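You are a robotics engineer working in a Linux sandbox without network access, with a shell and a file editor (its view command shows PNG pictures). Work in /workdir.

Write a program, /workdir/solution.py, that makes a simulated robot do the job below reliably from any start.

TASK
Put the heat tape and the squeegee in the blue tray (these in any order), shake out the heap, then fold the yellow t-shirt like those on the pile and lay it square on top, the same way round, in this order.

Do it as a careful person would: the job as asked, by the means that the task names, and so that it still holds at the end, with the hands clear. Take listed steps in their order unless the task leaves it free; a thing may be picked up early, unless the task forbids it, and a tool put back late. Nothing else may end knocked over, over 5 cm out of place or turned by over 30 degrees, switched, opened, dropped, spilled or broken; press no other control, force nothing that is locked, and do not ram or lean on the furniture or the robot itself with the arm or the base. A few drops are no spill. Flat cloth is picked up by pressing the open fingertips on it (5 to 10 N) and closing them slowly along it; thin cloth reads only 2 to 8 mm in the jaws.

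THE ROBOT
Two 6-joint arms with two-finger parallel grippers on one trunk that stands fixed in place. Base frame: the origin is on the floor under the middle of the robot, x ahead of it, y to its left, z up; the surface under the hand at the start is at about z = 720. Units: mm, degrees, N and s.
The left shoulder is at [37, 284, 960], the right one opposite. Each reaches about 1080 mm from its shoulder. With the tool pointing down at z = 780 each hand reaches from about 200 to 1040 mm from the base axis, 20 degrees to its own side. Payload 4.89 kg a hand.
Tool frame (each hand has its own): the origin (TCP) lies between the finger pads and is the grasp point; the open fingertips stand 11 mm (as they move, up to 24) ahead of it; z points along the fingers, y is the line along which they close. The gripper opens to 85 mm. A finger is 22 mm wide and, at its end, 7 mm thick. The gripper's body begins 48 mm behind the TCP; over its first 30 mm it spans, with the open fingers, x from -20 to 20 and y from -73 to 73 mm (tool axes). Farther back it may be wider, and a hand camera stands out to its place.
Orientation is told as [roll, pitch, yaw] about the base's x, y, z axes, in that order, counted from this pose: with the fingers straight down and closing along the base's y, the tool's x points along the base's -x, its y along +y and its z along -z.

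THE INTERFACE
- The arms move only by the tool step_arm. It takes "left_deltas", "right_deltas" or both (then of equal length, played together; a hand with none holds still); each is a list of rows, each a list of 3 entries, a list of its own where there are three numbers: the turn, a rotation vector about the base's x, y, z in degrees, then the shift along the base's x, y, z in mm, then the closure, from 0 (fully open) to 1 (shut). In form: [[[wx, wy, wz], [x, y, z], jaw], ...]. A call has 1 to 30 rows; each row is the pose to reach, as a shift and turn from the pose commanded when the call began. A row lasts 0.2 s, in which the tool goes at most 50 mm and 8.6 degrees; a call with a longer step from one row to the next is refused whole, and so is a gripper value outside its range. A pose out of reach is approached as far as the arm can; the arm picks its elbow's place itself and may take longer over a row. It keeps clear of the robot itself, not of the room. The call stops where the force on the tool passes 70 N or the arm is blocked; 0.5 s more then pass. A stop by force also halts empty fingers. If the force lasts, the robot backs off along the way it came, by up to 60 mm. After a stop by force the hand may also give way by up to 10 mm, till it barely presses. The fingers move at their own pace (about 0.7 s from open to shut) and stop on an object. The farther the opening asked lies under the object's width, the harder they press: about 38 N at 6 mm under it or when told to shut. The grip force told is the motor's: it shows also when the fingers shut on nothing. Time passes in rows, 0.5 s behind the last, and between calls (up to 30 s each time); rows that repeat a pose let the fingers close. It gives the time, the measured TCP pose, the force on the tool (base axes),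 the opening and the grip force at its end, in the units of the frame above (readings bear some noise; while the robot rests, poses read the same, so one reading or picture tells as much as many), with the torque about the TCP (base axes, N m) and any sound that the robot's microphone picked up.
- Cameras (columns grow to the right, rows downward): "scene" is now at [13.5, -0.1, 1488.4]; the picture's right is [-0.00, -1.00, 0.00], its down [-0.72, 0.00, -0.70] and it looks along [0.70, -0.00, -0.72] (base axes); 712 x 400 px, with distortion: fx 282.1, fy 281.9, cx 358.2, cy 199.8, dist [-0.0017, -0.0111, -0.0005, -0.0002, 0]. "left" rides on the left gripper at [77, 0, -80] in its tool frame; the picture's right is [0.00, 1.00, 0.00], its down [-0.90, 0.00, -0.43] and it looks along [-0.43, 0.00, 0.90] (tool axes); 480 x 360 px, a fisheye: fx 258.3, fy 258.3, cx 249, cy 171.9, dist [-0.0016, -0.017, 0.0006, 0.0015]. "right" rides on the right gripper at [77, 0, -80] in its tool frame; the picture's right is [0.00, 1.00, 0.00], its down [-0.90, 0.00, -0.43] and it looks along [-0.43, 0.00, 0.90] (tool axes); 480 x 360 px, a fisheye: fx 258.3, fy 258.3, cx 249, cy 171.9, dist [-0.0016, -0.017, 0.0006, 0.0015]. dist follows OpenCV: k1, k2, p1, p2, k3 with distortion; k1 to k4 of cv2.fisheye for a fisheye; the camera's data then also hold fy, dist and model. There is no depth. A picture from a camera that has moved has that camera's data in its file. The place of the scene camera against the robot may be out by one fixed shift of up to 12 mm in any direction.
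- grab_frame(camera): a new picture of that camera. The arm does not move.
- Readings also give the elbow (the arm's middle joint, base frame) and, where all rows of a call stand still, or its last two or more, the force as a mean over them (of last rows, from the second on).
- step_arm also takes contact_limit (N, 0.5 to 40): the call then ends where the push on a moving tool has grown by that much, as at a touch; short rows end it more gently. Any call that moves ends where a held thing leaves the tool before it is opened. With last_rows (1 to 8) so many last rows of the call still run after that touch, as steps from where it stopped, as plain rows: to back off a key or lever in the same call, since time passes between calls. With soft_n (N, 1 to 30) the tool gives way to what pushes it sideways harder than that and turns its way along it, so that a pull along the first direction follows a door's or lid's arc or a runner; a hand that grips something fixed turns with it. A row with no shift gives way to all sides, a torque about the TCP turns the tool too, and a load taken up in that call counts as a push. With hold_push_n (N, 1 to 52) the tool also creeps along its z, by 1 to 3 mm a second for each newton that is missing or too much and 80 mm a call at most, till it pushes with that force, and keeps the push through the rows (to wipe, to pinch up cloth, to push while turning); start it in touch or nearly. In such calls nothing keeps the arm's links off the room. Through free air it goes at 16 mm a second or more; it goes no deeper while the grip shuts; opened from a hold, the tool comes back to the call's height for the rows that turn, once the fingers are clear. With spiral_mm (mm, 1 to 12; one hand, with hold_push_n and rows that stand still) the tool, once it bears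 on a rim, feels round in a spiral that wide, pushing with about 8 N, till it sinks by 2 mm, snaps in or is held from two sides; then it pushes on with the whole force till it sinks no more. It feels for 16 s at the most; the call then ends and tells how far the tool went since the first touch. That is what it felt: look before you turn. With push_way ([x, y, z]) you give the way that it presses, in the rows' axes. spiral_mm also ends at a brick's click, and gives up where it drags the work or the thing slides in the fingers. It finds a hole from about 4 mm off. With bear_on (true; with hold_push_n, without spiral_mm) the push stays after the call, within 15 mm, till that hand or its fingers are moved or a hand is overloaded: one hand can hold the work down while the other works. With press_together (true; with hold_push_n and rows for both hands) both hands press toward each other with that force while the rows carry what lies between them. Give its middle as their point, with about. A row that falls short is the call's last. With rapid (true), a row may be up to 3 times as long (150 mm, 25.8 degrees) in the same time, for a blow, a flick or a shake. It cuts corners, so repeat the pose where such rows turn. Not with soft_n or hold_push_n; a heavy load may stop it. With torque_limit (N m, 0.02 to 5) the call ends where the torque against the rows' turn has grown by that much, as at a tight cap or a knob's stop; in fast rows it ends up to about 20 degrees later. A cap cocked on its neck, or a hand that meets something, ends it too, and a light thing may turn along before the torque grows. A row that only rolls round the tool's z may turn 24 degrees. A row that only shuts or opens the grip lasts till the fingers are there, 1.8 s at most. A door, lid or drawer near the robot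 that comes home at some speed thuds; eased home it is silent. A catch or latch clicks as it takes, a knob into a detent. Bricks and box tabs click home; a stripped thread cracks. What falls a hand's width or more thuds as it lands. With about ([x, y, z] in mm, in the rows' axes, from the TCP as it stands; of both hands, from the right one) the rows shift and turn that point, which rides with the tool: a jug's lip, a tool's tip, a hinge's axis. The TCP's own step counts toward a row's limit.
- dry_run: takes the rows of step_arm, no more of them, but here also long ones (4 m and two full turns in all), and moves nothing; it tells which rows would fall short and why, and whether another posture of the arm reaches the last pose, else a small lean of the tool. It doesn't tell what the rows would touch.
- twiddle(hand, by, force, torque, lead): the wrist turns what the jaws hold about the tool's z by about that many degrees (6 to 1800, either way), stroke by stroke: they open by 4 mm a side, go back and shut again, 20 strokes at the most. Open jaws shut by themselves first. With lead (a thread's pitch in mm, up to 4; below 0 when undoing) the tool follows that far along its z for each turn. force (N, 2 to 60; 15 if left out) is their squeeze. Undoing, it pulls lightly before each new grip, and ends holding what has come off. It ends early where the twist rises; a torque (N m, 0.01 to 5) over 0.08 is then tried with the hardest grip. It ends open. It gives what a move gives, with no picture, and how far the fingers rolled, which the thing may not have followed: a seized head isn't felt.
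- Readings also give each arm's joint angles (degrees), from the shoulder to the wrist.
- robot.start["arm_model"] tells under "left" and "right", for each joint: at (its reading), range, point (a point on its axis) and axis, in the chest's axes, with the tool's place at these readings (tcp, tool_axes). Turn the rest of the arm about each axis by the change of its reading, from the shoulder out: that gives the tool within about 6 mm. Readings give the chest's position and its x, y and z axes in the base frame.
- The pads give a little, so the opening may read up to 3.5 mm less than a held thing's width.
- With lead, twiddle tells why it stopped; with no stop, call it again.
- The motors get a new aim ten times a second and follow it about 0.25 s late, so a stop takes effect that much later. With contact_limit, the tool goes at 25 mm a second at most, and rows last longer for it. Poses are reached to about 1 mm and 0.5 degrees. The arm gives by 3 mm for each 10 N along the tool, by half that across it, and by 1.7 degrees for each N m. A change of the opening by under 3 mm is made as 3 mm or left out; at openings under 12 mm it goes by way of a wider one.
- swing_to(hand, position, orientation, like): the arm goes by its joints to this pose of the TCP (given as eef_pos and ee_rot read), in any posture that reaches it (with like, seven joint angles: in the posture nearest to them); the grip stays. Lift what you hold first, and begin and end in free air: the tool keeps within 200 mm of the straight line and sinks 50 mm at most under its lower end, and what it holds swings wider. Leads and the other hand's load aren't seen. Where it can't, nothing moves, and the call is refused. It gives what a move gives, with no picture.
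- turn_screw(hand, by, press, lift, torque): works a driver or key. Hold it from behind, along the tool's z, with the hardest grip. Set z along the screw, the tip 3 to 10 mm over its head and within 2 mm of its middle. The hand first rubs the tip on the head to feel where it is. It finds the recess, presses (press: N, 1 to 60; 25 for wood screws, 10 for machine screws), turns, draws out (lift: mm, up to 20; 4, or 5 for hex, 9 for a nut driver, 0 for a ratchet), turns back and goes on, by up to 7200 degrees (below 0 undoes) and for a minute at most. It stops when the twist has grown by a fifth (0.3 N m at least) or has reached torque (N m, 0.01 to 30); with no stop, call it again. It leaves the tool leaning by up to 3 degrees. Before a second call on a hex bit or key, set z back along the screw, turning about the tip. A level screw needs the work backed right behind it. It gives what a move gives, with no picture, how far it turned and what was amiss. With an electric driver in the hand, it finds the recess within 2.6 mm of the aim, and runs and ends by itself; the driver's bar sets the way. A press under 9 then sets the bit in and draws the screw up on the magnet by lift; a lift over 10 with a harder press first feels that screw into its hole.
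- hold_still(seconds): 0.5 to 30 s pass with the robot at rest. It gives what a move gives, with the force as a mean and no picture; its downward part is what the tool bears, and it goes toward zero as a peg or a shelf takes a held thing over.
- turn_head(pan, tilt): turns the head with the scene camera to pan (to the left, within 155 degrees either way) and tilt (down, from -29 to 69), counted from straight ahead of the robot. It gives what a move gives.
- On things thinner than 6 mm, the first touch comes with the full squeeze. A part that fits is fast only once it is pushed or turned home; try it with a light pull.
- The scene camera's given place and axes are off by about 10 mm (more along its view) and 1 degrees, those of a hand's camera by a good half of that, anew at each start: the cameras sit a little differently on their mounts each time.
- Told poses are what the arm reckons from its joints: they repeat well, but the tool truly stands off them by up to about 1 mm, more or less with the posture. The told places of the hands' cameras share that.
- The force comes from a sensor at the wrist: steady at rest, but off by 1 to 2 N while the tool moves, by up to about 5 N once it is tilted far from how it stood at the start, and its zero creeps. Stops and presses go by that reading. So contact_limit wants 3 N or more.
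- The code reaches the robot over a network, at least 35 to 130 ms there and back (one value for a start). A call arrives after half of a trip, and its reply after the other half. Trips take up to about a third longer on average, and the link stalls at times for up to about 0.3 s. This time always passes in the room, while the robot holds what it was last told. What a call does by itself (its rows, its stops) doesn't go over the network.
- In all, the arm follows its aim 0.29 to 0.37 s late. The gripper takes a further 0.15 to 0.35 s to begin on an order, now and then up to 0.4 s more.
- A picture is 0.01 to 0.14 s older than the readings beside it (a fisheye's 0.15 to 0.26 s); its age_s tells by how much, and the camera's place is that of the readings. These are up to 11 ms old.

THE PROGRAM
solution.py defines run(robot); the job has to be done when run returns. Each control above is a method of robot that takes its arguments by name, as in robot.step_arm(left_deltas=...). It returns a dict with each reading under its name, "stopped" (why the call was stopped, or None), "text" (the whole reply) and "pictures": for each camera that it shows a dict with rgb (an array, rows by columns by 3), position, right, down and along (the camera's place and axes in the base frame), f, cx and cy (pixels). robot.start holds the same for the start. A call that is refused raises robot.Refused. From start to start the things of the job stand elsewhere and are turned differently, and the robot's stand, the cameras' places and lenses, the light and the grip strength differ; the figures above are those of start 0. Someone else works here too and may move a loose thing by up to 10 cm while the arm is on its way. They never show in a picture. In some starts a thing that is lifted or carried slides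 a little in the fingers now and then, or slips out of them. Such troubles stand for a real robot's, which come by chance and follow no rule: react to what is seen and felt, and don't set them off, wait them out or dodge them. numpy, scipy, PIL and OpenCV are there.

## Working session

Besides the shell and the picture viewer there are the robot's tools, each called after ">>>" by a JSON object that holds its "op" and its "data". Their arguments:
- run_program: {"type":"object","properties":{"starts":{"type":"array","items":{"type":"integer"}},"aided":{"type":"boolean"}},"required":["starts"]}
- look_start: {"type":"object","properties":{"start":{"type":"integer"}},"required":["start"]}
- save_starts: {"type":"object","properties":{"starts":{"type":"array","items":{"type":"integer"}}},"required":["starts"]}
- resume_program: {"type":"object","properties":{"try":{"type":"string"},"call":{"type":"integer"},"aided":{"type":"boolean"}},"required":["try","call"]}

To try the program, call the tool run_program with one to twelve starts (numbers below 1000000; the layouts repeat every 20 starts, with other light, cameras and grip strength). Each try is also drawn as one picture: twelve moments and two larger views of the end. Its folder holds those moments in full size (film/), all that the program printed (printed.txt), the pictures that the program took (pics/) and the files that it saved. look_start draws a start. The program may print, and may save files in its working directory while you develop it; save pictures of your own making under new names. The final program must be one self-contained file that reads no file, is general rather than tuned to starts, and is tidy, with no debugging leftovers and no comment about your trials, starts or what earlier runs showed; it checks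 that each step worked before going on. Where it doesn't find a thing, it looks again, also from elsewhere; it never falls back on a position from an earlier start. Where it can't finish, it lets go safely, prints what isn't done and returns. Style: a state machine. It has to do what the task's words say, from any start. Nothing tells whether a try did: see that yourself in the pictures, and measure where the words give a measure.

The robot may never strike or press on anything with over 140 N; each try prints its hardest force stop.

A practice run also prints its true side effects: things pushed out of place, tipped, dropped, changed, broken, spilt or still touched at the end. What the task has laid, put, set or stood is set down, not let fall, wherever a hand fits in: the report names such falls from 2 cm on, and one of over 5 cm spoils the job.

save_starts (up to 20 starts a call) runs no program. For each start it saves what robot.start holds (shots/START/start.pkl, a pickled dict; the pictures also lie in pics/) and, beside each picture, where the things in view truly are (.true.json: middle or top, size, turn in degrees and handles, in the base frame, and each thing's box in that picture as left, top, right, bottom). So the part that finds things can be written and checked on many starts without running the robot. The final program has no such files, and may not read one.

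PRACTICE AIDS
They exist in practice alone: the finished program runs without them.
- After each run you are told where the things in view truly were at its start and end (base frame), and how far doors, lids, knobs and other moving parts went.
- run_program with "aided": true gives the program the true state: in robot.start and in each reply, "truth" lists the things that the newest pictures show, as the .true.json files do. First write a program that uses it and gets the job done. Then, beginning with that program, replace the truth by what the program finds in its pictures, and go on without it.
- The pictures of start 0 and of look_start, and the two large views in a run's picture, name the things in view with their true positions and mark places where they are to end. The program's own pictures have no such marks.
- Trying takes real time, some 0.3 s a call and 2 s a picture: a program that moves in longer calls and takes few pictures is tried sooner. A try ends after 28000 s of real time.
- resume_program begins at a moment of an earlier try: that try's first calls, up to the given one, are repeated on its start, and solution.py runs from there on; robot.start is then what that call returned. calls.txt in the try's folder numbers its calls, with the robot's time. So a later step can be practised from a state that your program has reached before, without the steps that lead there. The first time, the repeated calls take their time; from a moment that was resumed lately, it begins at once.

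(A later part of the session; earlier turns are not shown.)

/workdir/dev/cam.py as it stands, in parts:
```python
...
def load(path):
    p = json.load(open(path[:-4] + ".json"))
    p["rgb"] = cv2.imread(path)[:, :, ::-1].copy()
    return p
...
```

View /workdir/tmp/a.png

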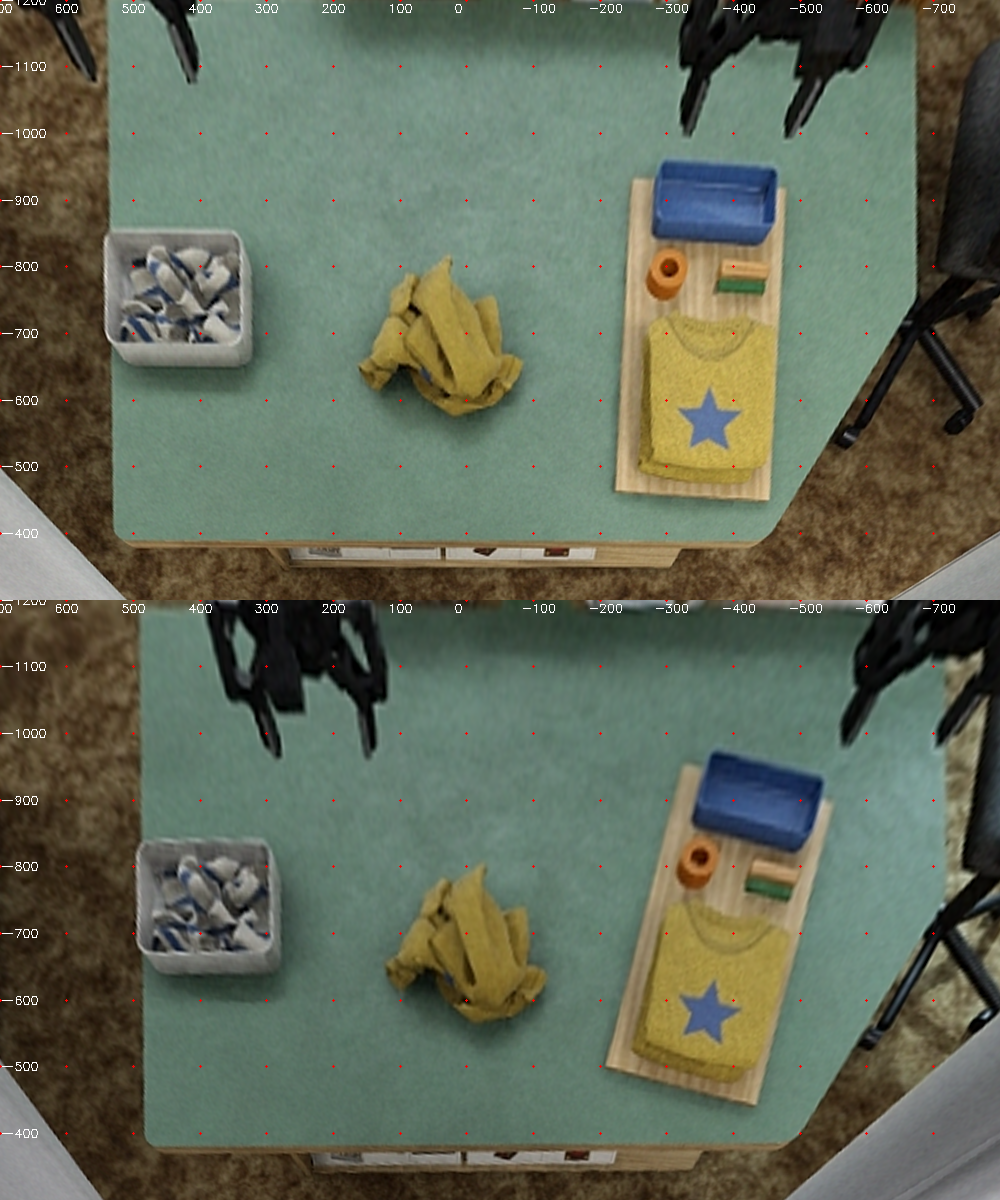

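```bash
cd /workdir; cat > dev/base0.py <<'EOF'
import time, json
import numpy as np, cv2
from scipy.spatial.transform import Rotation as Rot
R0 = np.diag([-1.0, 1.0, -1.0])
def rpy(r=0, p=0, y=0): return Rot.from_euler("xyz", [r, p, y], degrees=True)
class Arms:
    def __init__(s, robot):
        s.robot = robot; s.last = robot.start
        s.jaw = {h: (0.0 if robot.start[h+"_gripper_width"] > 60 else 1.0) for h in ("left", "right")}
    def pos(s, h): return np.array(s.last[h+"_eef_pos"], float)
    def rot(s, h): return rpy(*s.last[h+"_ee_rot"])
    def go(s, speed=200, turn=40, hold=0, **kw):
        goals = {h: kw.pop(h) for h in ("left", "right") if h in kw}
        n = 1; G = {}
        for h, g in goals.items():
            p, r, j = (list(g) + [None, None])[:3]
            p = s.pos(h) if p is None else np.array(p, float)
            r = s.rot(h) if r is None else (r if isinstance(r, Rot) else rpy(*r))
            if j is not None: s.jaw[h] = j
            dp = p - s.pos(h); dr = (r * s.rot(h).inv()).as_rotvec(degrees=True)
            n = max(n, int(np.ceil(np.linalg.norm(dp)/(speed*.2))), int(np.ceil(np.linalg.norm(dr)/(turn*.2))))
            G[h] = (dp, dr)
        done = 0
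        tot = n + hold
        while done < tot:
            m = min(30, tot - done)
            f0 = min(done/n, 1)
            rows = {h+"_deltas": [[list(dr*(min((done+i+1)/n,1)-f0)), list(dp*(min((done+i+1)/n,1)-f0)), s.jaw[h]] for i in range(m)] for h, (dp, dr) in G.items()}
            s.call(**rows, **kw)
            done += m
            if s.last["stopped"]: break
        return s.last
    def call(s, **kw):
        t = time.time()
        s.last = s.robot.step_arm(**kw)
        L = s.last
        print("t=%.1f real %.1f" % (L["time_s"], time.time()-t), *[(h[0], L[h+"_eef_pos"], L[h+"_force"], L[h+"_gripper_width"]) for h in ("left", "right") if h+"_deltas" in kw], L["stopped"], list(L["pictures"]), flush=True)
        return L
    def look(s, cam):
        r = s.robot.grab_frame(camera=cam)
        for t in r.get("truth", []) if isinstance(r.get("truth"), list) else []:
            if t["name"] == "yellow t-shirt": print("  truth", t)
        return r["pictures"][cam]
EOF
cat dev/base0.py > solution.py; cat >> solution.py <<'EOF'
def run(robot):
    A = Arms(robot)
    print(robot.start.keys())
    print(robot.start["truth"])
    A.go(left=([640, 50, 900], [0,0,0], 0), right=([500,-400,1100],))
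    print(A.last["text"])
    A.look("left")
    A.go(left=([640, 50, 745], [0,0,0], 0), speed=100)
    A.go(left=(None, None, 1), hold=4)
    A.look("scene")
    A.go(left=([640, 50, 1000],))
    A.look("scene")
    A.go(left=([640, 50, 1300],))
    r=robot.turn_head(pan=0, tilt=30)
    print(r["text"], r.keys(), list(r["pictures"]))
    A.look("scene")
    A.look("left")
    A.look("right")
EOF
```

```text
(no output)
```

>>> {"op": "run_program", "data": {"starts": [0], "aided": true}}

```text
start 0: the program ran to its end; ended at 14 s after 12 calls; force stops 0; side effects: tee is still touched; picture: runs/002_start0/film.png
truly, at the start (base frame, mm): heat tape middle [756.0, -330.0, 739.0], turned -102.0 degrees; tee tray top [842.0, -410.0, 733.0], turned -102.0 degrees; squeegee middle [734.0, -438.0, 740.0], turned -102.0 degrees; yellow t-shirt middle [630.0, 46.0, 748.0], its own corners (two of the hem, then the upper outer ends) [[565.0, 59.0, 722.0], [601.0, -25.0, 722.0], [634.0, -50.0, 721.0], [579.0, 125.0, 721.0]], the middle of its top edge [731.0, 33.0, 722.0], 20% lying open; folded yellow t-shirt middle [570.0, -355.0, 760.0], turned -101.0 degrees; folded yellow t-shirt middle [568.0, -356.0, 739.0], turned -103.0 degrees; shirt board middle [666.0, -373.0, 724.0], turned -102.0 degrees; napkin middle [701.0, 403.0, 738.0], its own corners [[625.0, 484.0, 725.0], [630.0, 325.0, 724.0], [775.0, 314.0, 734.0], [774.0, 483.0, 725.0]], 36% lying open; white bin middle [702.0, 405.0, 740.0], turned -90.0 degrees; blue tray middle [842.0, -410.0, 744.0], turned -102.0 degrees
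truly, at the end (base frame, mm): heat tape middle [756.0, -330.0, 739.0], turned -102.0 degrees; tee tray top [842.0, -410.0, 733.0], turned -102.0 degrees; squeegee middle [734.0, -438.0, 740.0], turned -102.0 degrees; yellow t-shirt middle [629.0, 47.0, 1261.0], its own corners (two of the hem, then the upper outer ends) [[576.0, 65.0, 1239.0], [605.0, 4.0, 1233.0], [628.0, -9.0, 1210.0], [572.0, 70.0, 1150.0]], the middle of its top edge [728.0, 22.0, 1205.0], 14% lying open; folded yellow t-shirt middle [570.0, -355.0, 760.0], turned -101.0 degrees; folded yellow t-shirt middle [568.0, -356.0, 739.0], turned -103.0 degrees; shirt board middle [666.0, -373.0, 724.0], turned -102.0 degrees
0], 'corners': [[732.0, 1.0, 904.0], [736.0, 30.0, 886.0], [529.0, 108.0, 916.0], [533.0, 25.0, 955.0]], 'top_z': 1008.0, 'own_corners': [[573.0, 65.0, 928.0], [602.0, 4.0, 923.0], [625.0, -9.0, 899.0], [569.0, 70.0, 840.0]], 'lies_open': 0.14, 'neck': [724.0, 22.0, 893.0]}
t=13.0 real 31.2 ('l', [639.4, 49.6, 1300.3], [-0.7, -0.1, -1.2], 18.7) None []
time_s: 14.2
left_eef_pos: [639.8, 49.4, 1299.8]
left_ee_rot: [0.0, -0.3, 0.1]
left_force: [-0.3, -0.1, -1.2]
left_ft_torque: [0.07, -0.06, 0.05]
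left_gripper_width: 18.7
left_grip_force: 30.1
left_joint angles: [21.4, 44.1, 0.0, 1.1, 45.5, 90.1, 21.5]
left_elbow: [332.9, 306.1, 1265.1]
right_eef_pos: [499.7, -399.7, 1099.6]
right_ee_rot: [0.0, 0.0, 0.0]
right_force: [0.5, 0.8, -0.8]
right_ft_torque: [-0.1, 0.06, -0.01]
right_gripper_width: 85.3
right_grip_force: 0.0
right_joint angles: [-15.1, -9.6, 0.0, 105.0, 95.4, 90.0, -15.0]
right_elbow: [-6.0, -394.9, 1379.0]
chest position: [0.0, 0.0, 959.9]
chest axes: [[1.0, 0.0, 0.0], [0.0, 1.0, 0.0], [0.0, 0.0, 1.0]]
head pan, tilt: [-0.1, 30.1] dict_keys(['stopped', 'text', 'time_s', 'left_eef_pos', 'left_ee_rot', 'left_force', 'left_ft_torque', 'left_gripper_width', 'left_grip_force', 'left_joint angles', 'left_elbow', 'right_eef_pos', 'right_ee_rot', 'right_force', 'right_ft_torque', 'right_gripper_width', 'right_grip_force', 'right_joint angles', 'right_elbow', 'chest position', 'chest axes', 'head pan, tilt', 'truth', 'pictures']) []
  truth {'name': 'yellow t-shirt', 'centre': [629.0, 47.0, 1261.0], 'corners': [[735.0, 1.0, 1216.0], [740.0, 31.0, 1198.0], [532.0, 108.0, 1227.0], [535.0, 25.0, 1266.0]], 'top_z': 1318.0, 'own_corners': [[576.0, 65.0, 1239.0], [605.0, 4.0, 1233.0], [628.0, -9.0, 1210.0], [572.0, 70.0, 1150.0]], 'lies_open': 0.14, 'neck': [728.0, 22.0, 1205.0]}
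  truth {'name': 'yellow t-shirt', 'centre': [629.0, 47.0, 1261.0], 'corners': [[735.0, 1.0, 1216.0], [740.0, 31.0, 1198.0], [532.0, 108.0, 1227.0], [535.0, 25.0, 1266.0]], 'top_z': 1318.0, 'own_corners': [[576.0, 65.0, 1239.0], [605.0, 4.0, 1233.0], [628.0, -9.0, 1210.0], [572.0, 69.0, 1150.0]], 'lies_open': 0.14, 'neck': [728.0, 22.0, 1205.0]}
  truth {'name': 'yellow t-shirt', 'centre': [629.0, 47.0, 1261.0], 'corners': [[735.0, 1.0, 1216.0], [740.0, 31.0, 1198.0], [532.0, 108.0, 1227.0], [535.0, 25.0, 1266.0]], 'top_z': 1318.0, 'own_corners': [[576.0, 65.0, 1239.0], [605.0, 4.0, 1233.0], [628.0, -9.0, 1210.0], [572.0, 70.0, 1150.0]], 'lies_open': 0.14, 'neck': [728.0, 22.0, 1205.0]}
```

```bash
cd /workdir; ls -R runs/002_start0; cut -c1-220 runs/002_start0/printed.txt | head -40; cat runs/002_start0/calls.txt | cut -c1-200
```

```text
runs/002_start0:
calls.txt
film
film.png
pics
printed.txt
solution.py

runs/002_start0/film:
00_0s.png
01_0s.png
02_8s.png
03_8s.png
04_8s.png
05_8s.png
06_11s.png
07_11s.png
08_14s.png
09_14s.png
10_14s.png
11_14s.png

runs/002_start0/pics:
000_left.json
000_left.png
000_right.json
000_right.png
000_scene.json
000_scene.png
002_left.json
002_left.png
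006_scene.json
006_scene.png
008_scene.json
008_scene.png
011_scene.json
011_scene.png
012_left.json
012_left.png
013_right.json
013_right.png
dict_keys(['stopped', 'text', 'time_s', 'left_eef_pos', 'left_ee_rot', 'left_force', 'left_ft_torque', 'left_gripper_width', 'left_grip_force', 'left_joint angles', 'left_elbow', 'right_eef_pos', 'right_ee_rot', 'right_f
[{'name': 'heat tape', 'centre': [756.0, -330.0, 739.0], 'size': [54.0, 54.0, 20.0], 'yaw': -102.0, 'tilt': 0, 'foot_top_z': [729.0, 749.0]}, {'name': 'tee tray', 'top': [842.0, -410.0, 733.0], 'size': [164.0, 79.0], 'ya
t=1.7 real 2.6 ('l', [640.6, 49.8, 899.6], [0.1, -0.1, -0.6], 85.3) ('r', [499.4, -400.2, 1099.7], [0.3, 1.1, -0.3], 85.3) None []
time_s: 1.7
left_eef_pos: [640.6, 49.8, 899.6]
left_ee_rot: [0.1, 0.1, 0.0]
left_force: [0.1, -0.1, -0.6]
left_ft_torque: [-0.01, 0.0, 0.02]
left_gripper_width: 85.3
left_grip_force: 0.1
left_joint angles: [21.3, 32.2, 0.0, 84.8, 116.9, 90.1, 21.3]
left_elbow: [268.2, 331.0, 1320.1]
right_eef_pos: [499.4, -400.2, 1099.7]
right_ee_rot: [0.0, -0.1, 0.0]
right_force: [0.3, 1.1, -0.3]
right_ft_torque: [-0.15, 0.03, -0.01]
right_gripper_width: 85.3
right_grip_force: 0.0
right_joint angles: [-15.1, -9.7, 0.0, 105.1, 95.5, 90.0, -15.1]
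right_elbow: [-7.0, -395.1, 1378.9]
left joints allow a turn about the tool's z of: [190.0, -150.0]
right joints allow a turn about the tool's z of: [190.0, -160.0]
chest position: [0.1, -0.1, 959.9]
chest axes: [[1.0, -0.0002, -0.0001], [0.0002, 1.0, 0.0001], [0.0001, -0.0001, 1.0]]
head pan, tilt: [-0.1, 45.9]
  truth {'name': 'yellow t-shirt', 'centre': [630.0, 46.0, 748.0], 'corners': [[623.0, -65.0, 731.0], [750.0, 8.0, 727.0], [626.0, 146.0, 758.0], [533.0, 117.0, 733.0]], 'top_z': 793.0, 'own_corners': [[565.0, 59.0, 722.
t=4.1 real 11.1 ('l', [640.5, 49.7, 747.6], [0.2, -0.5, 3.9], 85.3) None []
t=8.3 real 71.0 ('l', [641.8, 50.5, 755.9], [0.1, 2.6, 23.2], 20.1) None []
  truth {'name': 'yellow t-shirt', 'centre': [632.0, 50.0, 737.0], 'corners': [[644.0, -42.0, 728.0], [757.0, 30.0, 728.0], [578.0, 135.0, 739.0], [534.0, 33.0, 740.0]], 'top_z': 777.0, 'own_corners': [[566.0, 67.0, 722.
t=10.4 real 31.4 ('l', [637.5, 49.8, 989.0], [-0.1, 0.6, -0.7], 18.7) None []
  truth {'name': 'yellow t-shirt', 'centre': [626.0, 48.0, 950.0], 'corners': [[732.0, 1.0, 904.0], [736.0, 30.0, 886.0], [529.0, 108.0, 916.0], [533.0, 25.0, 955.0]], 'top_z': 1008.0, 'own_corners': [[573.0, 65.0, 928.0
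t=13.0 real 31.2 ('l', [639.4, 49.6, 1300.3], [-0.7, -0.1, -1.2], 18.7) None []
time_s: 14.2
left_eef_pos: [639.8, 49.4, 1299.8]
left_ee_rot: [0.0, -0.3, 0.1]
left_force: [-0.3, -0.1, -1.2]
left_ft_torque: [0.07, -0.06, 0.05]
left_gripper_width: 18.7
left_grip_force: 30.1
left_joint angles: [21.4, 44.1, 0.0, 1.1, 45.5, 90.1, 21.5]
1 1.7 s step_arm
2 1.8 s grab_frame
3 4.1 s step_arm
4 8.3 s step_arm
5 8.3 s grab_frame
6 10.4 s step_arm
7 10.5 s grab_frame
8 13.0 s step_arm
9 14.2 s turn_head
10 14.3 s grab_frame
11 14.3 s grab_frame
12 14.4 s grab_frame
```

View /workdir/runs/002_start0/film.png

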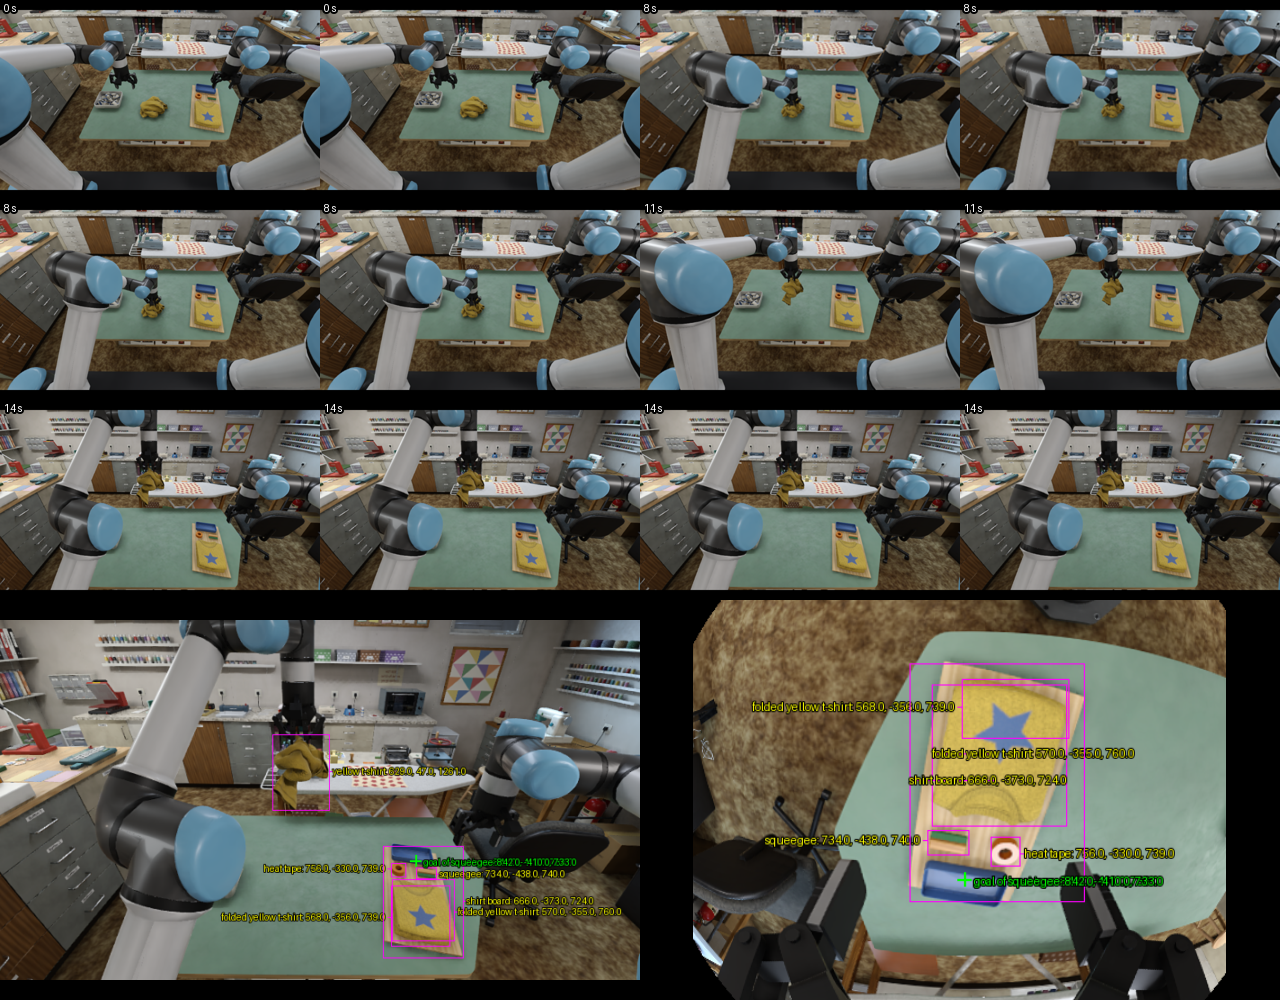

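```bash
cd /workdir; which gcc g++ cc clang tcc rustc go make; python3 -c "
import pkgutil
print(sorted(m.name for m in pkgutil.iter_modules() if 'site-packages' in str(m.module_finder)))"; lscpu | grep -E 'Model name|Flags' | cut -c1-600; python3 -c "
import cv2,numpy as np
a=cv2.imread('runs/002_start0/pics/002_left.png'); b=cv2.imread('runs/002_start0/pics/011_scene.png')[80:260,240:440]
cv2.imwrite('tmp/a.png',np.hstack([cv2.resize(a,None,fx=2,fy=2,interpolation=cv2.INTER_CUBIC),cv2.resize(b,None,fx=4,fy=4,interpolation=cv2.INTER_CUBIC)]))"
```

```text
['OpenGL', 'PIL', 'absl', 'etils', 'fsspec', 'glfw', 'importlib_resources', 'mujoco', 'numpy', 'scipy', 'typing_extensions', 'zipp']which: no gcc in (/usr/local/sbin:/usr/local/bin:/usr/sbin:/usr/bin:/sbin:/bin)
which: no g++ in (/usr/local/sbin:/usr/local/bin:/usr/sbin:/usr/bin:/sbin:/bin)
which: no cc in (/usr/local/sbin:/usr/local/bin:/usr/sbin:/usr/bin:/sbin:/bin)
which: no clang in (/usr/local/sbin:/usr/local/bin:/usr/sbin:/usr/bin:/sbin:/bin)
which: no tcc in (/usr/local/sbin:/usr/local/bin:/usr/sbin:/usr/bin:/sbin:/bin)
which: no rustc in (/usr/local/sbin:/usr/local/bin:/usr/sbin:/usr/bin:/sbin:/bin)
which: no go in (/usr/local/sbin:/usr/local/bin:/usr/sbin:/usr/bin:/sbin:/bin)
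which: no make in (/usr/local/sbin:/usr/local/bin:/usr/sbin:/usr/bin:/sbin:/bin)
bash: lscpu: command not found
```

View /workdir/tmp/a.png

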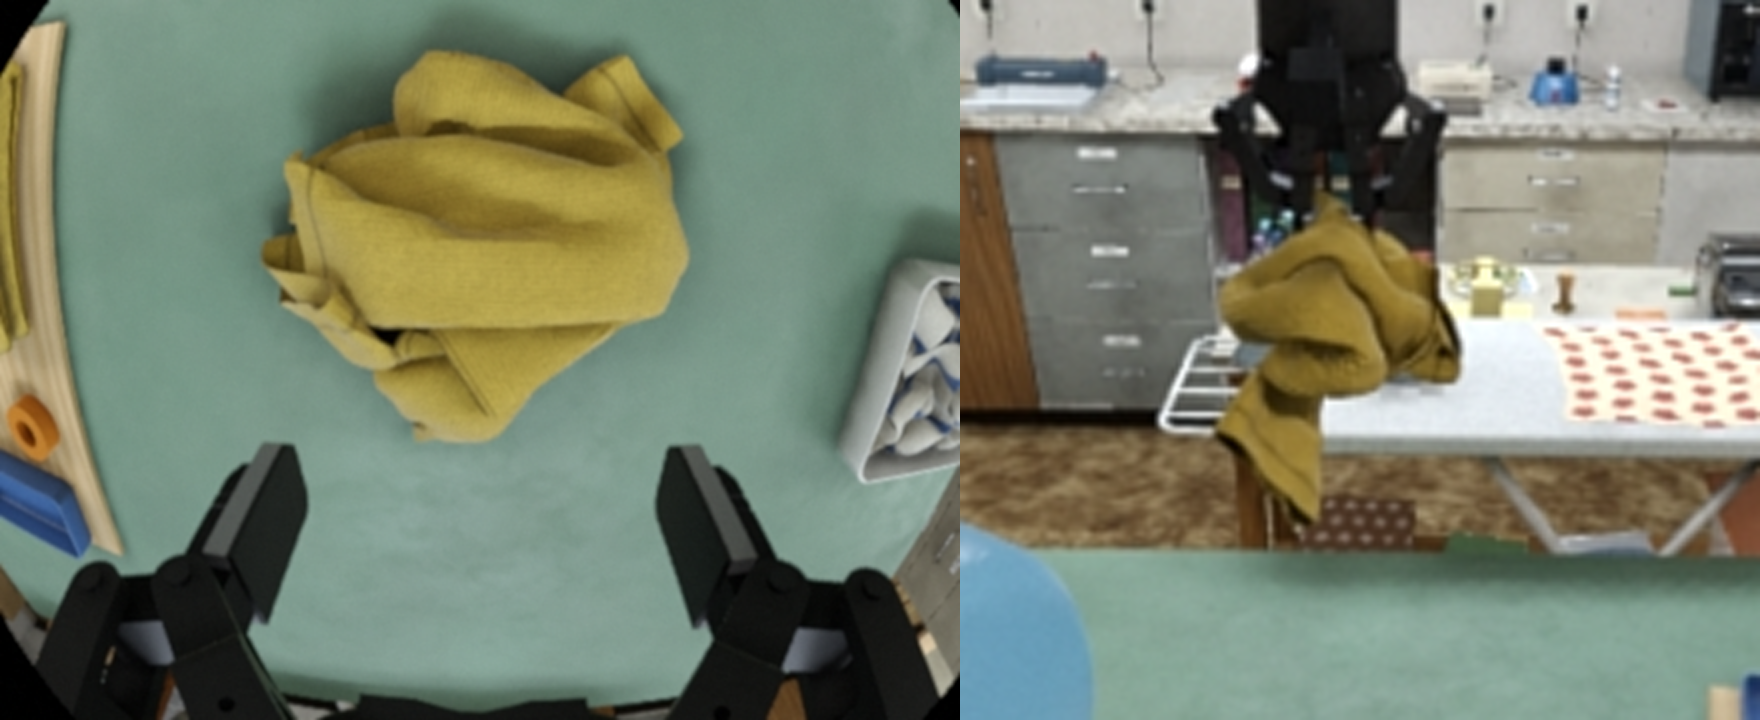

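```bash
cd /workdir; python3 - <<'EOF'
import pickle
print({tuple(pickle.load(open(f'shots/{s}/start.pkl','rb'))['left_eef_pos'][:1]):s for s in range(20)})
EOF
sed -i 's/for t in r.get("truth", \[\]) if isinstance(r.get("truth"), list) else \[\]:/for t in (r.get("truth") or []) if cam == "scene" else []:/; s/print("  truth", t)/print("  truth", t["own_corners"], t["neck"], t["lies_open"], t["top_z"])/; s/, list(L\["pictures"\]), flush/, flush/' dev/base0.py
cat dev/base0.py > solution.py; cat >> solution.py <<'EOF'
def run(robot):
    print("wall", time.time())
    A = Arms(robot)
    T = [t for t in robot.start["truth"] if t["name"] == "yellow t-shirt"][0]
    c = np.array(T["centre"]); x0 = robot.start["left_eef_pos"][0]
    mode = 0 if int(x0) % 2 == 0 else 1
    if mode == 0:
        p = np.array([c[0], c[1], T["top_z"]-15]); yaw = 0; jaw = 0.5
    else:
        k = min(T["corners"], key=lambda q: q[2]); k = np.array(k)
        d = (c-k)[:2]; d /= np.linalg.norm(d)
        p = np.array([*(k[:2]+d*18), 740]); yaw = (np.degrees(np.arctan2(d[1], d[0]))+90) % 180 - 90; jaw = 0.4
    print(mode, p, yaw)
    A.go(left=([p[0], p[1], 830], [0,0,yaw], jaw), right=([450,-400,1100],[0,0,0]), turn=42, speed=240)
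    A.look("left")
    A.go(left=(p,), speed=150)
    A.go(left=(None, None, 1))
    A.look("left")
    A.go(left=([500, 80, 1380],[0,0,0]), right=([480,-300,1000],[70,0,0]), speed=240)
    robot.turn_head(pan=5, tilt=35)
    A.look("scene"); A.look("right")
    rows = []
    for i in range(3): rows += [[[0,0,0],[0,0,-120],1],[[0,0,0],[0,0,0],1]]
    A.call(left_deltas=rows, rapid=True)
    A.look("scene"); A.look("right"); A.look("left")
    print("wall", time.time())
EOF
```

```text
{(560.7,): 0, (675.9,): 1, (598.0,): 2, (656.1,): 3, (593.6,): 4, (664.6,): 16, (685.7,): 6, (619.3,): 7, (544.5,): 8, (591.7,): 9, (614.4,): 10, (616.4,): 11, (652.0,): 12, (645.2,): 13, (561.6,): 14, (674.5,): 15, (535.8,): 17, (600.4,): 18, (641.5,): 19}
```

>>> {"op": "run_program", "data": {"starts": [0,1,2,5,6,10], "aided": true}}

```text
start 0: the program ran to its end; ended at 17 s after 13 calls; force stops 0; side effects: tee is still touched; picture: runs/003_start0/film.png
truly, at the start (base frame, mm): heat tape middle [756.0, -330.0, 739.0], turned -102.0 degrees; tee tray top [842.0, -410.0, 733.0], turned -102.0 degrees; squeegee middle [734.0, -438.0, 740.0], turned -102.0 degrees; yellow t-shirt middle [630.0, 46.0, 748.0], its own corners (two of the hem, then the upper outer ends) [[565.0, 59.0, 722.0], [601.0, -25.0, 722.0], [634.0, -50.0, 721.0], [579.0, 125.0, 721.0]], the middle of its top edge [731.0, 33.0, 722.0], 20% lying open; folded yellow t-shirt middle [570.0, -355.0, 760.0], turned -101.0 degrees; folded yellow t-shirt middle [568.0, -356.0, 739.0], turned -103.0 degrees; shirt board middle [666.0, -373.0, 724.0], turned -102.0 degrees; napkin middle [701.0, 403.0, 738.0], its own corners [[625.0, 484.0, 725.0], [630.0, 325.0, 724.0], [775.0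, 314.0, 734.0], [774.0, 483.0, 725.0]], 36% lying open; white bin middle [702.0, 405.0, 740.0], turned -90.0 degrees; blue tray middle [842.0, -410.0, 744.0], turned -102.0 degrees
truly, at the end (base frame, mm): heat tape middle [756.0, -330.0, 739.0], turned -102.0 degrees; tee tray top [842.0, -410.0, 733.0], turned -102.0 degrees; squeegee middle [734.0, -438.0, 740.0], turned -102.0 degrees; yellow t-shirt middle [487.0, 86.0, 1185.0], its own corners (two of the hem, then the upper outer ends) [[442.0, 33.0, 1184.0], [481.0, 39.0, 1260.0], [479.0, 33.0, 1070.0], [404.0, 122.0, 1019.0]], the middle of its top edge [489.0, 131.0, 1033.0], 12% lying open; folded yellow t-shirt middle [570.0, -355.0, 760.0], turned -101.0 degrees; folded yellow t-shirt middle [568.0, -356.0, 739.0], turned -103.0 degrees; shirt board middle [666.0, -373.0, 724.0], turned -102.0 degrees
wall 1798271111.5670567
0 [630.  46. 778.] 0
t=1.9 real 2.3 ('l', [629.6, 45.3, 829.7], [0.1, -0.7, -0.1], 42.5) ('r', [449.7, -399.5, 1099.9], [0.6, 1.2, -0.3], 85.3) None
t=3.3 real 6.7 ('l', [630.6, 46.6, 778.7], [0.2, -0.3, 1.4], 42.2) None
t=9.0 real 73.8 ('l', [630.5, 46.6, 778.5], [-0.4, 0.3, 1.7], 5.1) None
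t=12.4 real 35.4 ('l', [500.1, 79.4, 1379.6], [-0.6, -0.5, -0.6], 4.8) ('r', [480.7, -300.2, 1000.3], [-1.2, 0.8, 0.0], 85.3) None
  truth [[440.0, 29.0, 1184.0], [480.0, 37.0, 1259.0], [469.0, 31.0, 1071.0], [394.0, 117.0, 1020.0]] [504.0, 130.0, 1031.0] 0.11 1372.0
t=16.7 real 23.2 ('l', [500.3, 80.0, 1380.5], [-0.2, 0.3, -1.9], 4.8) None
  truth [[443.0, 30.0, 1184.0], [482.0, 38.0, 1260.0], [478.0, 27.0, 1071.0], [401.0, 120.0, 1020.0]] [490.0, 131.0, 1033.0] 0.12 1373.0
wall 1798271277.5304706

start 1: the program ran to its end; ended at 17 s after 13 calls; force stops 0; side effects: tee is still touched; picture: runs/003_start1/film.png
truly, at the start (base frame, mm): heat tape middle [777.0, -285.0, 739.0], turned -94.0 degrees; tee tray top [873.0, -351.0, 733.0], turned -94.0 degrees; squeegee middle [770.0, -395.0, 740.0], turned -94.0 degrees; yellow t-shirt middle [635.0, 52.0, 748.0], its own corners (two of the hem, then the upper outer ends) [[596.0, 105.0, 722.0], [565.0, 18.0, 722.0], [573.0, -22.0, 721.0], [650.0, 144.0, 721.0]], the middle of its top edge [701.0, -25.0, 722.0], 20% lying open; folded yellow t-shirt middle [596.0, -337.0, 760.0], turned -92.0 degrees; folded yellow t-shirt middle [595.0, -336.0, 739.0], turned -95.0 degrees; shirt board middle [694.0, -340.0, 724.0], turned -94.0 degrees; napkin middle [701.0, 403.0, 738.0], its own corners [[625.0, 484.0, 725.0], [630.0, 325.0, 724.0], [775.0, 314.0, 734.0], [774.0, 483.0, 725.0]], 36% lying open; white bin middle [702.0, 405.0, 740.0], turned -90.0 degrees; blue tray middle [873.0, -351.0, 744.0], turned -94.0 degrees
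truly, at the end (base frame, mm): heat tape middle [777.0, -285.0, 739.0], turned -94.0 degrees; tee tray top [873.0, -351.0, 733.0], turned -94.0 degrees; squeegee middle [770.0, -395.0, 740.0], turned -94.0 degrees; yellow t-shirt middle [462.0, 84.0, 1195.0], its own corners (two of the hem, then the upper outer ends) [[460.0, 99.0, 974.0], [412.0, 86.0, 1013.0], [505.0, 44.0, 1209.0], [512.0, 69.0, 1127.0]], the middle of its top edge [492.0, 78.0, 1349.0], 11% lying open; folded yellow t-shirt middle [596.0, -337.0, 760.0], turned -92.0 degrees; folded yellow t-shirt middle [595.0, -336.0, 739.0], turned -95.0 degrees; shirt board middle [694.0, -340.0, 724.0], turned -94.0 degrees
wall 1798271112.228368
1 [688.93032154 -40.45197978 740.        ] -59.743562836470744
t=3.2 real 3.7 ('l', [689.3, -39.4, 830.1], [-0.1, -0.2, -0.1], 51.3) ('r', [449.7, -399.6, 1099.7], [-0.3, -0.5, 0.0], 85.1) None
t=4.8 real 7.0 ('l', [689.7, -39.8, 743.0], [-0.5, 1.4, 6.7], 51.9) None
t=7.5 real 28.5 ('l', [690.9, -40.5, 746.4], [2.3, 0.6, 12.3], 4.0) None
t=12.3 real 48.2 ('l', [498.1, 78.9, 1373.6], [0.5, -0.3, -0.7], 3.5) ('r', [480.4, -300.4, 1000.3], [0.7, 1.6, 4.3], 85.1) None
  truth [[463.0, 101.0, 975.0], [415.0, 84.0, 1013.0], [508.0, 37.0, 1210.0], [513.0, 66.0, 1129.0]] [492.0, 78.0, 1348.0] 0.11 1384.0
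t=16.4 real 26.5 ('l', [497.7, 79.0, 1374.2], [0.0, -0.1, -0.9], 3.5) None
  truth [[462.0, 97.0, 974.0], [413.0, 86.0, 1013.0], [507.0, 48.0, 1209.0], [511.0, 70.0, 1127.0]] [492.0, 78.0, 1349.0] 0.11 1384.0
wall 1798271253.8834975

start 2: the program ran to its end; ended at 17 s after 13 calls; force stops 0; side effects: tee is still touched; picture: runs/003_start2/film.png
truly, at the start (base frame, mm): heat tape middle [747.0, -279.0, 739.0], turned -90.0 degrees; tee tray top [847.0, -340.0, 733.0], turned -90.0 degrees; squeegee middle [747.0, -389.0, 740.0], turned -90.0 degrees; yellow t-shirt middle [641.0, 54.0, 748.0], its own corners (two of the hem, then the upper outer ends) [[642.0, 119.0, 722.0], [566.0, 68.0, 722.0], [548.0, 32.0, 721.0], [709.0, 118.0, 721.0]], the middle of its top edge [647.0, -48.0, 722.0], 20% lying open; folded yellow t-shirt middle [570.0, -341.0, 760.0], turned -89.0 degrees; folded yellow t-shirt middle [568.0, -338.0, 739.0], turned -92.0 degrees; shirt board middle [667.0, -339.0, 724.0], turned -90.0 degrees; napkin middle [702.0, 403.0, 738.0], its own corners [[626.0, 484.0, 725.0], [630.0, 325.0, 724.0], [775.0, 313.0, 734.0], [775.0, 483.0, 725.0]], 36% lying open; white bin middle [702.0, 405.0, 740.0], turned -90.0 degrees; blue tray middle [847.0, -340.0, 744.0], turned -90.0 degrees
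truly, at the end (base frame, mm): heat tape middle [747.0, -279.0, 739.0], turned -90.0 degrees; tee tray top [847.0, -340.0, 733.0], turned -90.0 degrees; squeegee middle [747.0, -389.0, 740.0], turned -90.0 degrees; yellow t-shirt middle [510.0, 79.0, 1204.0], its own corners (two of the hem, then the upper outer ends) [[430.0, 109.0, 1196.0], [443.0, 64.0, 1287.0], [454.0, 24.0, 1109.0], [527.0, 148.0, 1022.0]], the middle of its top edge [556.0, 28.0, 1058.0], 14% lying open; folded yellow t-shirt middle [570.0, -341.0, 760.0], turned -89.0 degrees; folded yellow t-shirt middle [568.0, -338.0, 739.0], turned -92.0 degrees; shirt board middle [667.0, -339.0, 724.0], turned -90.0 degrees
wall 1798271115.972156
0 [641.  54. 778.] 0
t=1.9 real 2.7 ('l', [641.0, 53.5, 830.4], [0.2, 0.9, 0.0], 42.8) ('r', [450.0, -399.8, 1100.0], [0.8, 0.8, 0.4], 85.3) None
t=3.0 real 6.5 ('l', [640.9, 54.4, 777.8], [-0.3, 0.4, 1.0], 42.8) None
t=8.7 real 66.4 ('l', [640.9, 54.5, 777.4], [-0.2, 0.6, 0.9], 6.7) None
t=12.2 real 34.6 ('l', [500.5, 80.2, 1380.3], [-0.7, 0.0, -0.3], 6.7) ('r', [480.5, -300.4, 1000.2], [-0.3, 0.8, 2.4], 85.3) None
  truth [[431.0, 110.0, 1195.0], [442.0, 64.0, 1287.0], [439.0, 39.0, 1110.0], [531.0, 154.0, 1024.0]] [564.0, 17.0, 1062.0] 0.15 1387.0
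t=16.7 real 25.9 ('l', [500.3, 80.2, 1380.1], [-0.4, 0.4, -0.4], 6.7) None
  truth [[432.0, 111.0, 1196.0], [444.0, 64.0, 1287.0], [446.0, 32.0, 1109.0], [526.0, 140.0, 1022.0]] [559.0, 32.0, 1057.0] 0.13 1388.0
wall 1798271280.8120983

start 5: the program ran to its end; ended at 14 s after 13 calls; force stops 0; side effects: tee is still touched; picture: runs/003_start5/film.png
truly, at the start (base frame, mm): heat tape middle [747.0, -296.0, 739.0], turned -93.0 degrees; tee tray top [843.0, -361.0, 733.0], turned -93.0 degrees; squeegee middle [740.0, -405.0, 740.0], turned -93.0 degrees; yellow t-shirt middle [642.0, 32.0, 748.0], its own corners (two of the hem, then the upper outer ends) [[660.0, -31.0, 722.0], [718.0, 39.0, 722.0], [726.0, 79.0, 721.0], [595.0, -49.0, 721.0]], the middle of its top edge [607.0, 128.0, 722.0], 20% lying open; napkin middle [702.0, 403.0, 738.0], its own corners [[626.0, 484.0, 725.0], [630.0, 325.0, 724.0], [775.0, 313.0, 734.0], [775.0, 483.0, 725.0]], 36% lying open; folded yellow t-shirt middle [566.0, -348.0, 760.0], turned -92.0 degrees; white bin middle [702.0, 405.0, 740.0], turned -90.0 degrees; folded yellow t-shirt middle [564.0, -347.0, 739.0], turned -95.0 degrees; shirt board middle [663.0, -351.0, 724.0], turned -93.0 degrees; blue tray middle [843.0, -361.0, 744.0], turned -93.0 degrees
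truly, at the end (base frame, mm): heat tape middle [747.0, -296.0, 739.0], turned -93.0 degrees; tee tray top [843.0, -361.0, 733.0], turned -93.0 degrees; squeegee middle [740.0, -405.0, 740.0], turned -93.0 degrees; yellow t-shirt middle [488.0, 79.0, 1195.0], its own corners (two of the hem, then the upper outer ends) [[579.0, 74.0, 1196.0], [555.0, 129.0, 1288.0], [502.0, 107.0, 1077.0], [508.0, 20.0, 1010.0]], the middle of its top edge [453.0, 159.0, 1060.0], 14% lying open; folded yellow t-shirt middle [566.0, -348.0, 760.0], turned -92.0 degrees; folded yellow t-shirt middle [564.0, -347.0, 739.0], turned -95.0 degrees; shirt board middle [663.0, -351.0, 724.0], turned -93.0 degrees
wall 1798271113.6495092
0 [642.  32. 778.] 0
t=2.1 real 2.9 ('l', [641.5, 32.6, 829.9], [-0.2, 0.0, -0.2], 43.2) ('r', [450.0, -399.3, 1099.9], [0.2, 0.1, 0.3], 85.2) None
t=3.4 real 7.2 ('l', [642.1, 31.7, 778.0], [-0.8, 0.9, 0.6], 43.2) None
t=5.9 real 33.3 ('l', [641.9, 31.8, 777.9], [0.1, 0.9, 1.4], 4.3) None
t=9.3 real 34.9 ('l', [499.8, 80.0, 1380.1], [0.1, 0.0, -1.0], 4.3) ('r', [480.1, -300.5, 1000.0], [-1.9, 2.7, -0.1], 85.2) None
  truth [[577.0, 74.0, 1195.0], [554.0, 129.0, 1286.0], [500.0, 107.0, 1076.0], [518.0, 20.0, 1011.0]] [441.0, 154.0, 1058.0] 0.13 1379.0
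t=13.7 real 27.4 ('l', [500.9, 80.0, 1380.8], [-0.2, -0.7, -0.6], 4.3) None
  truth [[573.0, 70.0, 1195.0], [555.0, 129.0, 1288.0], [503.0, 110.0, 1077.0], [516.0, 11.0, 1012.0]] [451.0, 157.0, 1059.0] 0.14 1380.0
wall 1798271242.8178656

start 6: the program ran to its end; ended at 15 s after 13 calls; force stops 0; side effects: tee is still touched; picture: runs/003_start6/film.png
truly, at the start (base frame, mm): heat tape middle [766.0, -332.0, 739.0], turned -97.0 degrees; tee tray top [858.0, -403.0, 733.0], turned -97.0 degrees; squeegee middle [752.0, -441.0, 740.0], turned -97.0 degrees; yellow t-shirt middle [647.0, 35.0, 748.0], its own corners (two of the hem, then the upper outer ends) [[696.0, -8.0, 722.0], [708.0, 83.0, 722.0], [692.0, 120.0, 721.0], [652.0, -58.0, 721.0]], the middle of its top edge [566.0, 97.0, 722.0], 20% lying open; folded yellow t-shirt middle [582.0, -372.0, 760.0], turned -96.0 degrees; shirt board middle [679.0, -381.0, 724.0], turned -97.0 degrees; napkin middle [701.0, 403.0, 738.0], its own corners [[625.0, 484.0, 725.0], [630.0, 325.0, 724.0], [775.0, 314.0, 734.0], [774.0, 483.0, 725.0]], 36% lying open; folded yellow t-shirt middle [581.0, -374.0, 739.0], turned -98.0 degrees; white bin middle [702.0, 405.0, 740.0], turned -90.0 degrees; blue tray middle [858.0, -403.0, 744.0], turned -97.0 degrees
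truly, at the end (base frame, mm): heat tape middle [766.0, -332.0, 739.0], turned -97.0 degrees; tee tray top [858.0, -403.0, 733.0], turned -97.0 degrees; squeegee middle [752.0, -441.0, 740.0], turned -97.0 degrees; yellow t-shirt middle [536.0, 77.0, 1202.0], its own corners (two of the hem, then the upper outer ends) [[527.0, 78.0, 980.0], [574.0, 58.0, 1018.0], [501.0, 102.0, 1217.0], [494.0, 85.0, 1131.0]], the middle of its top edge [506.0, 81.0, 1349.0], 10% lying open; folded yellow t-shirt middle [582.0, -372.0, 760.0], turned -96.0 degrees; folded yellow t-shirt middle [581.0, -374.0, 739.0], turned -98.0 degrees; shirt board middle [679.0, -381.0, 724.0], turned -97.0 degrees
wall 1798271115.3167877
1 [575.06515264 114.64215243 740.        ] -47.91083782616775
t=2.4 real 3.0 ('l', [575.0, 114.2, 830.1], [0.1, 0.2, 0.4], 51.3) ('r', [449.6, -400.6, 1100.1], [0.5, 0.0, -0.2], 85.3) None
t=4.2 real 7.1 ('l', [576.1, 115.3, 742.6], [-0.4, 0.1, 7.1], 51.7) None
t=6.0 real 19.5 ('l', [575.3, 113.8, 745.8], [-1.6, -2.3, 15.5], 4.1) None
t=9.9 real 42.7 ('l', [500.3, 81.3, 1373.5], [-0.4, -0.2, -1.0], 3.7) ('r', [480.3, -299.5, 999.5], [-2.8, 1.4, 5.6], 85.3) None
  truth [[535.0, 81.0, 981.0], [579.0, 60.0, 1020.0], [502.0, 104.0, 1218.0], [496.0, 89.0, 1133.0]] [506.0, 81.0, 1349.0] 0.1 1387.0
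t=14.5 real 30.5 ('l', [499.6, 81.3, 1374.3], [-0.8, -0.4, -0.7], 3.7) None
  truth [[529.0, 76.0, 980.0], [575.0, 56.0, 1018.0], [503.0, 101.0, 1217.0], [496.0, 84.0, 1131.0]] [506.0, 81.0, 1349.0] 0.1 1387.0
wall 1798271250.2691078

start 10: the program ran to its end; ended at 17 s after 13 calls; force stops 0; side effects: tee is still touched; picture: runs/003_start10/film.png
truly, at the start (base frame, mm): heat tape middle [773.0, -282.0, 739.0], turned -94.0 degrees; tee tray top [869.0, -348.0, 733.0], turned -94.0 degrees; squeegee middle [766.0, -391.0, 740.0], turned -94.0 degrees; yellow t-shirt middle [632.0, 36.0, 748.0], its own corners (two of the hem, then the upper outer ends) [[587.0, -12.0, 722.0], [678.0, -26.0, 722.0], [715.0, -12.0, 721.0], [539.0, 34.0, 721.0]], the middle of its top edge [696.0, 115.0, 722.0], 20% lying open; folded yellow t-shirt middle [592.0, -333.0, 760.0], turned -93.0 degrees; folded yellow t-shirt middle [591.0, -332.0, 739.0], turned -95.0 degrees; napkin middle [702.0, 403.0, 738.0], its own corners [[626.0, 484.0, 725.0], [630.0, 325.0, 724.0], [775.0, 313.0, 734.0], [775.0, 483.0, 725.0]], 36% lying open; white bin middle [702.0, 405.0, 740.0], turned -90.0 degrees; shirt board middle [689.0, -336.0, 724.0], turned -94.0 degrees; blue tray middle [869.0, -348.0, 744.0], turned -94.0 degrees
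truly, at the end (base frame, mm): heat tape middle [773.0, -282.0, 739.0], turned -94.0 degrees; tee tray top [869.0, -348.0, 733.0], turned -94.0 degrees; squeegee middle [766.0, -391.0, 740.0], turned -94.0 degrees; yellow t-shirt middle [497.0, 78.0, 1194.0], its own corners (two of the hem, then the upper outer ends) [[529.0, 37.0, 1173.0], [562.0, 71.0, 1277.0], [606.0, 67.0, 1128.0], [456.0, 19.0, 1009.0]], the middle of its top edge [478.0, 144.0, 1040.0], 13% lying open; folded yellow t-shirt middle [592.0, -333.0, 760.0], turned -93.0 degrees; folded yellow t-shirt middle [591.0, -332.0, 739.0], turned -95.0 degrees; shirt board middle [689.0, -336.0, 724.0], turned -94.0 degrees
wall 1798271115.0169797
0 [632.  36. 778.] 0
t=1.9 real 2.4 ('l', [632.0, 36.4, 830.2], [0.4, 0.2, 0.2], 42.8) ('r', [449.4, -399.8, 1099.4], [0.1, 0.3, -0.4], 85.2) None
t=3.2 real 7.6 ('l', [632.0, 36.2, 778.0], [0.1, 0.3, 1.4], 42.8) None
t=9.0 real 79.0 ('l', [631.8, 36.1, 777.9], [0.1, -0.1, 0.9], 6.4) None
t=12.5 real 36.6 ('l', [500.2, 79.7, 1379.8], [0.1, 0.2, -0.1], 6.4) ('r', [480.6, -300.8, 1000.5], [-3.2, 0.0, 2.2], 85.2) None
  truth [[530.0, 40.0, 1172.0], [562.0, 74.0, 1277.0], [604.0, 79.0, 1126.0], [454.0, 15.0, 1010.0]] [479.0, 152.0, 1041.0] 0.13 1377.0
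t=17.1 real 22.9 ('l', [500.0, 79.7, 1379.9], [-0.2, 0.7, -0.6], 6.4) None
  truth [[531.0, 40.0, 1173.0], [561.0, 72.0, 1277.0], [600.0, 69.0, 1126.0], [453.0, 10.0, 1011.0]] [479.0, 149.0, 1041.0] 0.13 1378.0
wall 1798271289.7289991
```

```bash
cd /workdir; ls runs; grep -h wall runs/*/printed.txt
```

```text
002_start0
003_start0
003_start1
003_start10
003_start2
003_start5
003_start6
wall 1798271111.5670567
wall 1798271277.5304706
wall 1798271112.228368
wall 1798271253.8834975
wall 1798271115.0169797
wall 1798271289.7289991
wall 1798271115.972156
wall 1798271280.8120983
wall 1798271113.6495092
wall 1798271242.8178656
wall 1798271115.3167877
wall 1798271250.2691078
```

```bash
cd /workdir; ls runs/003_start0/pics | grep png | tr '\n' ' '; python3 -c "
import cv2,numpy as np
o=[]
for s in [0,1,5,6]:
    a=cv2.imread(f'runs/003_start{s}/pics/012_scene.png')[:330,200:440]; b=cv2.imread(f'runs/003_start{s}/pics/013_right.png')
    a=cv2.resize(a,(349,480),interpolation=cv2.INTER_CUBIC)
    o.append(np.vstack([cv2.copyMakeBorder(a,0,0,0,11,0),cv2.rotate(b,cv2.ROTATE_90_COUNTERCLOCKWISE)]))
cv2.imwrite('tmp/a.png',np.hstack(o))"
```

```text
000_left.png 000_right.png 000_scene.png 002_left.png 006_left.png 009_scene.png 010_right.png 012_scene.png 013_right.png 014_left.png [ WARN:0@0.043] global loadsave.cpp:275 findDecoder imread_('runs/003_start1/pics/012_scene.png'): can't open/read file: check file path/integrity
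Traceback (most recent call last):
  File "<string>", line 5, in <module>
    a=cv2.imread(f'runs/003_start{s}/pics/012_scene.png')[:330,200:440]; b=cv2.imread(f'runs/003_start{s}/pics/013_right.png')
      ~~~~~~~~~~~~~~~~~~~~~~~~~~~~~~~~~~~~~~~~~~~~~~~~~~~^^^^^^^^^^^^^^
TypeError: 'NoneType' object is not subscriptable
```

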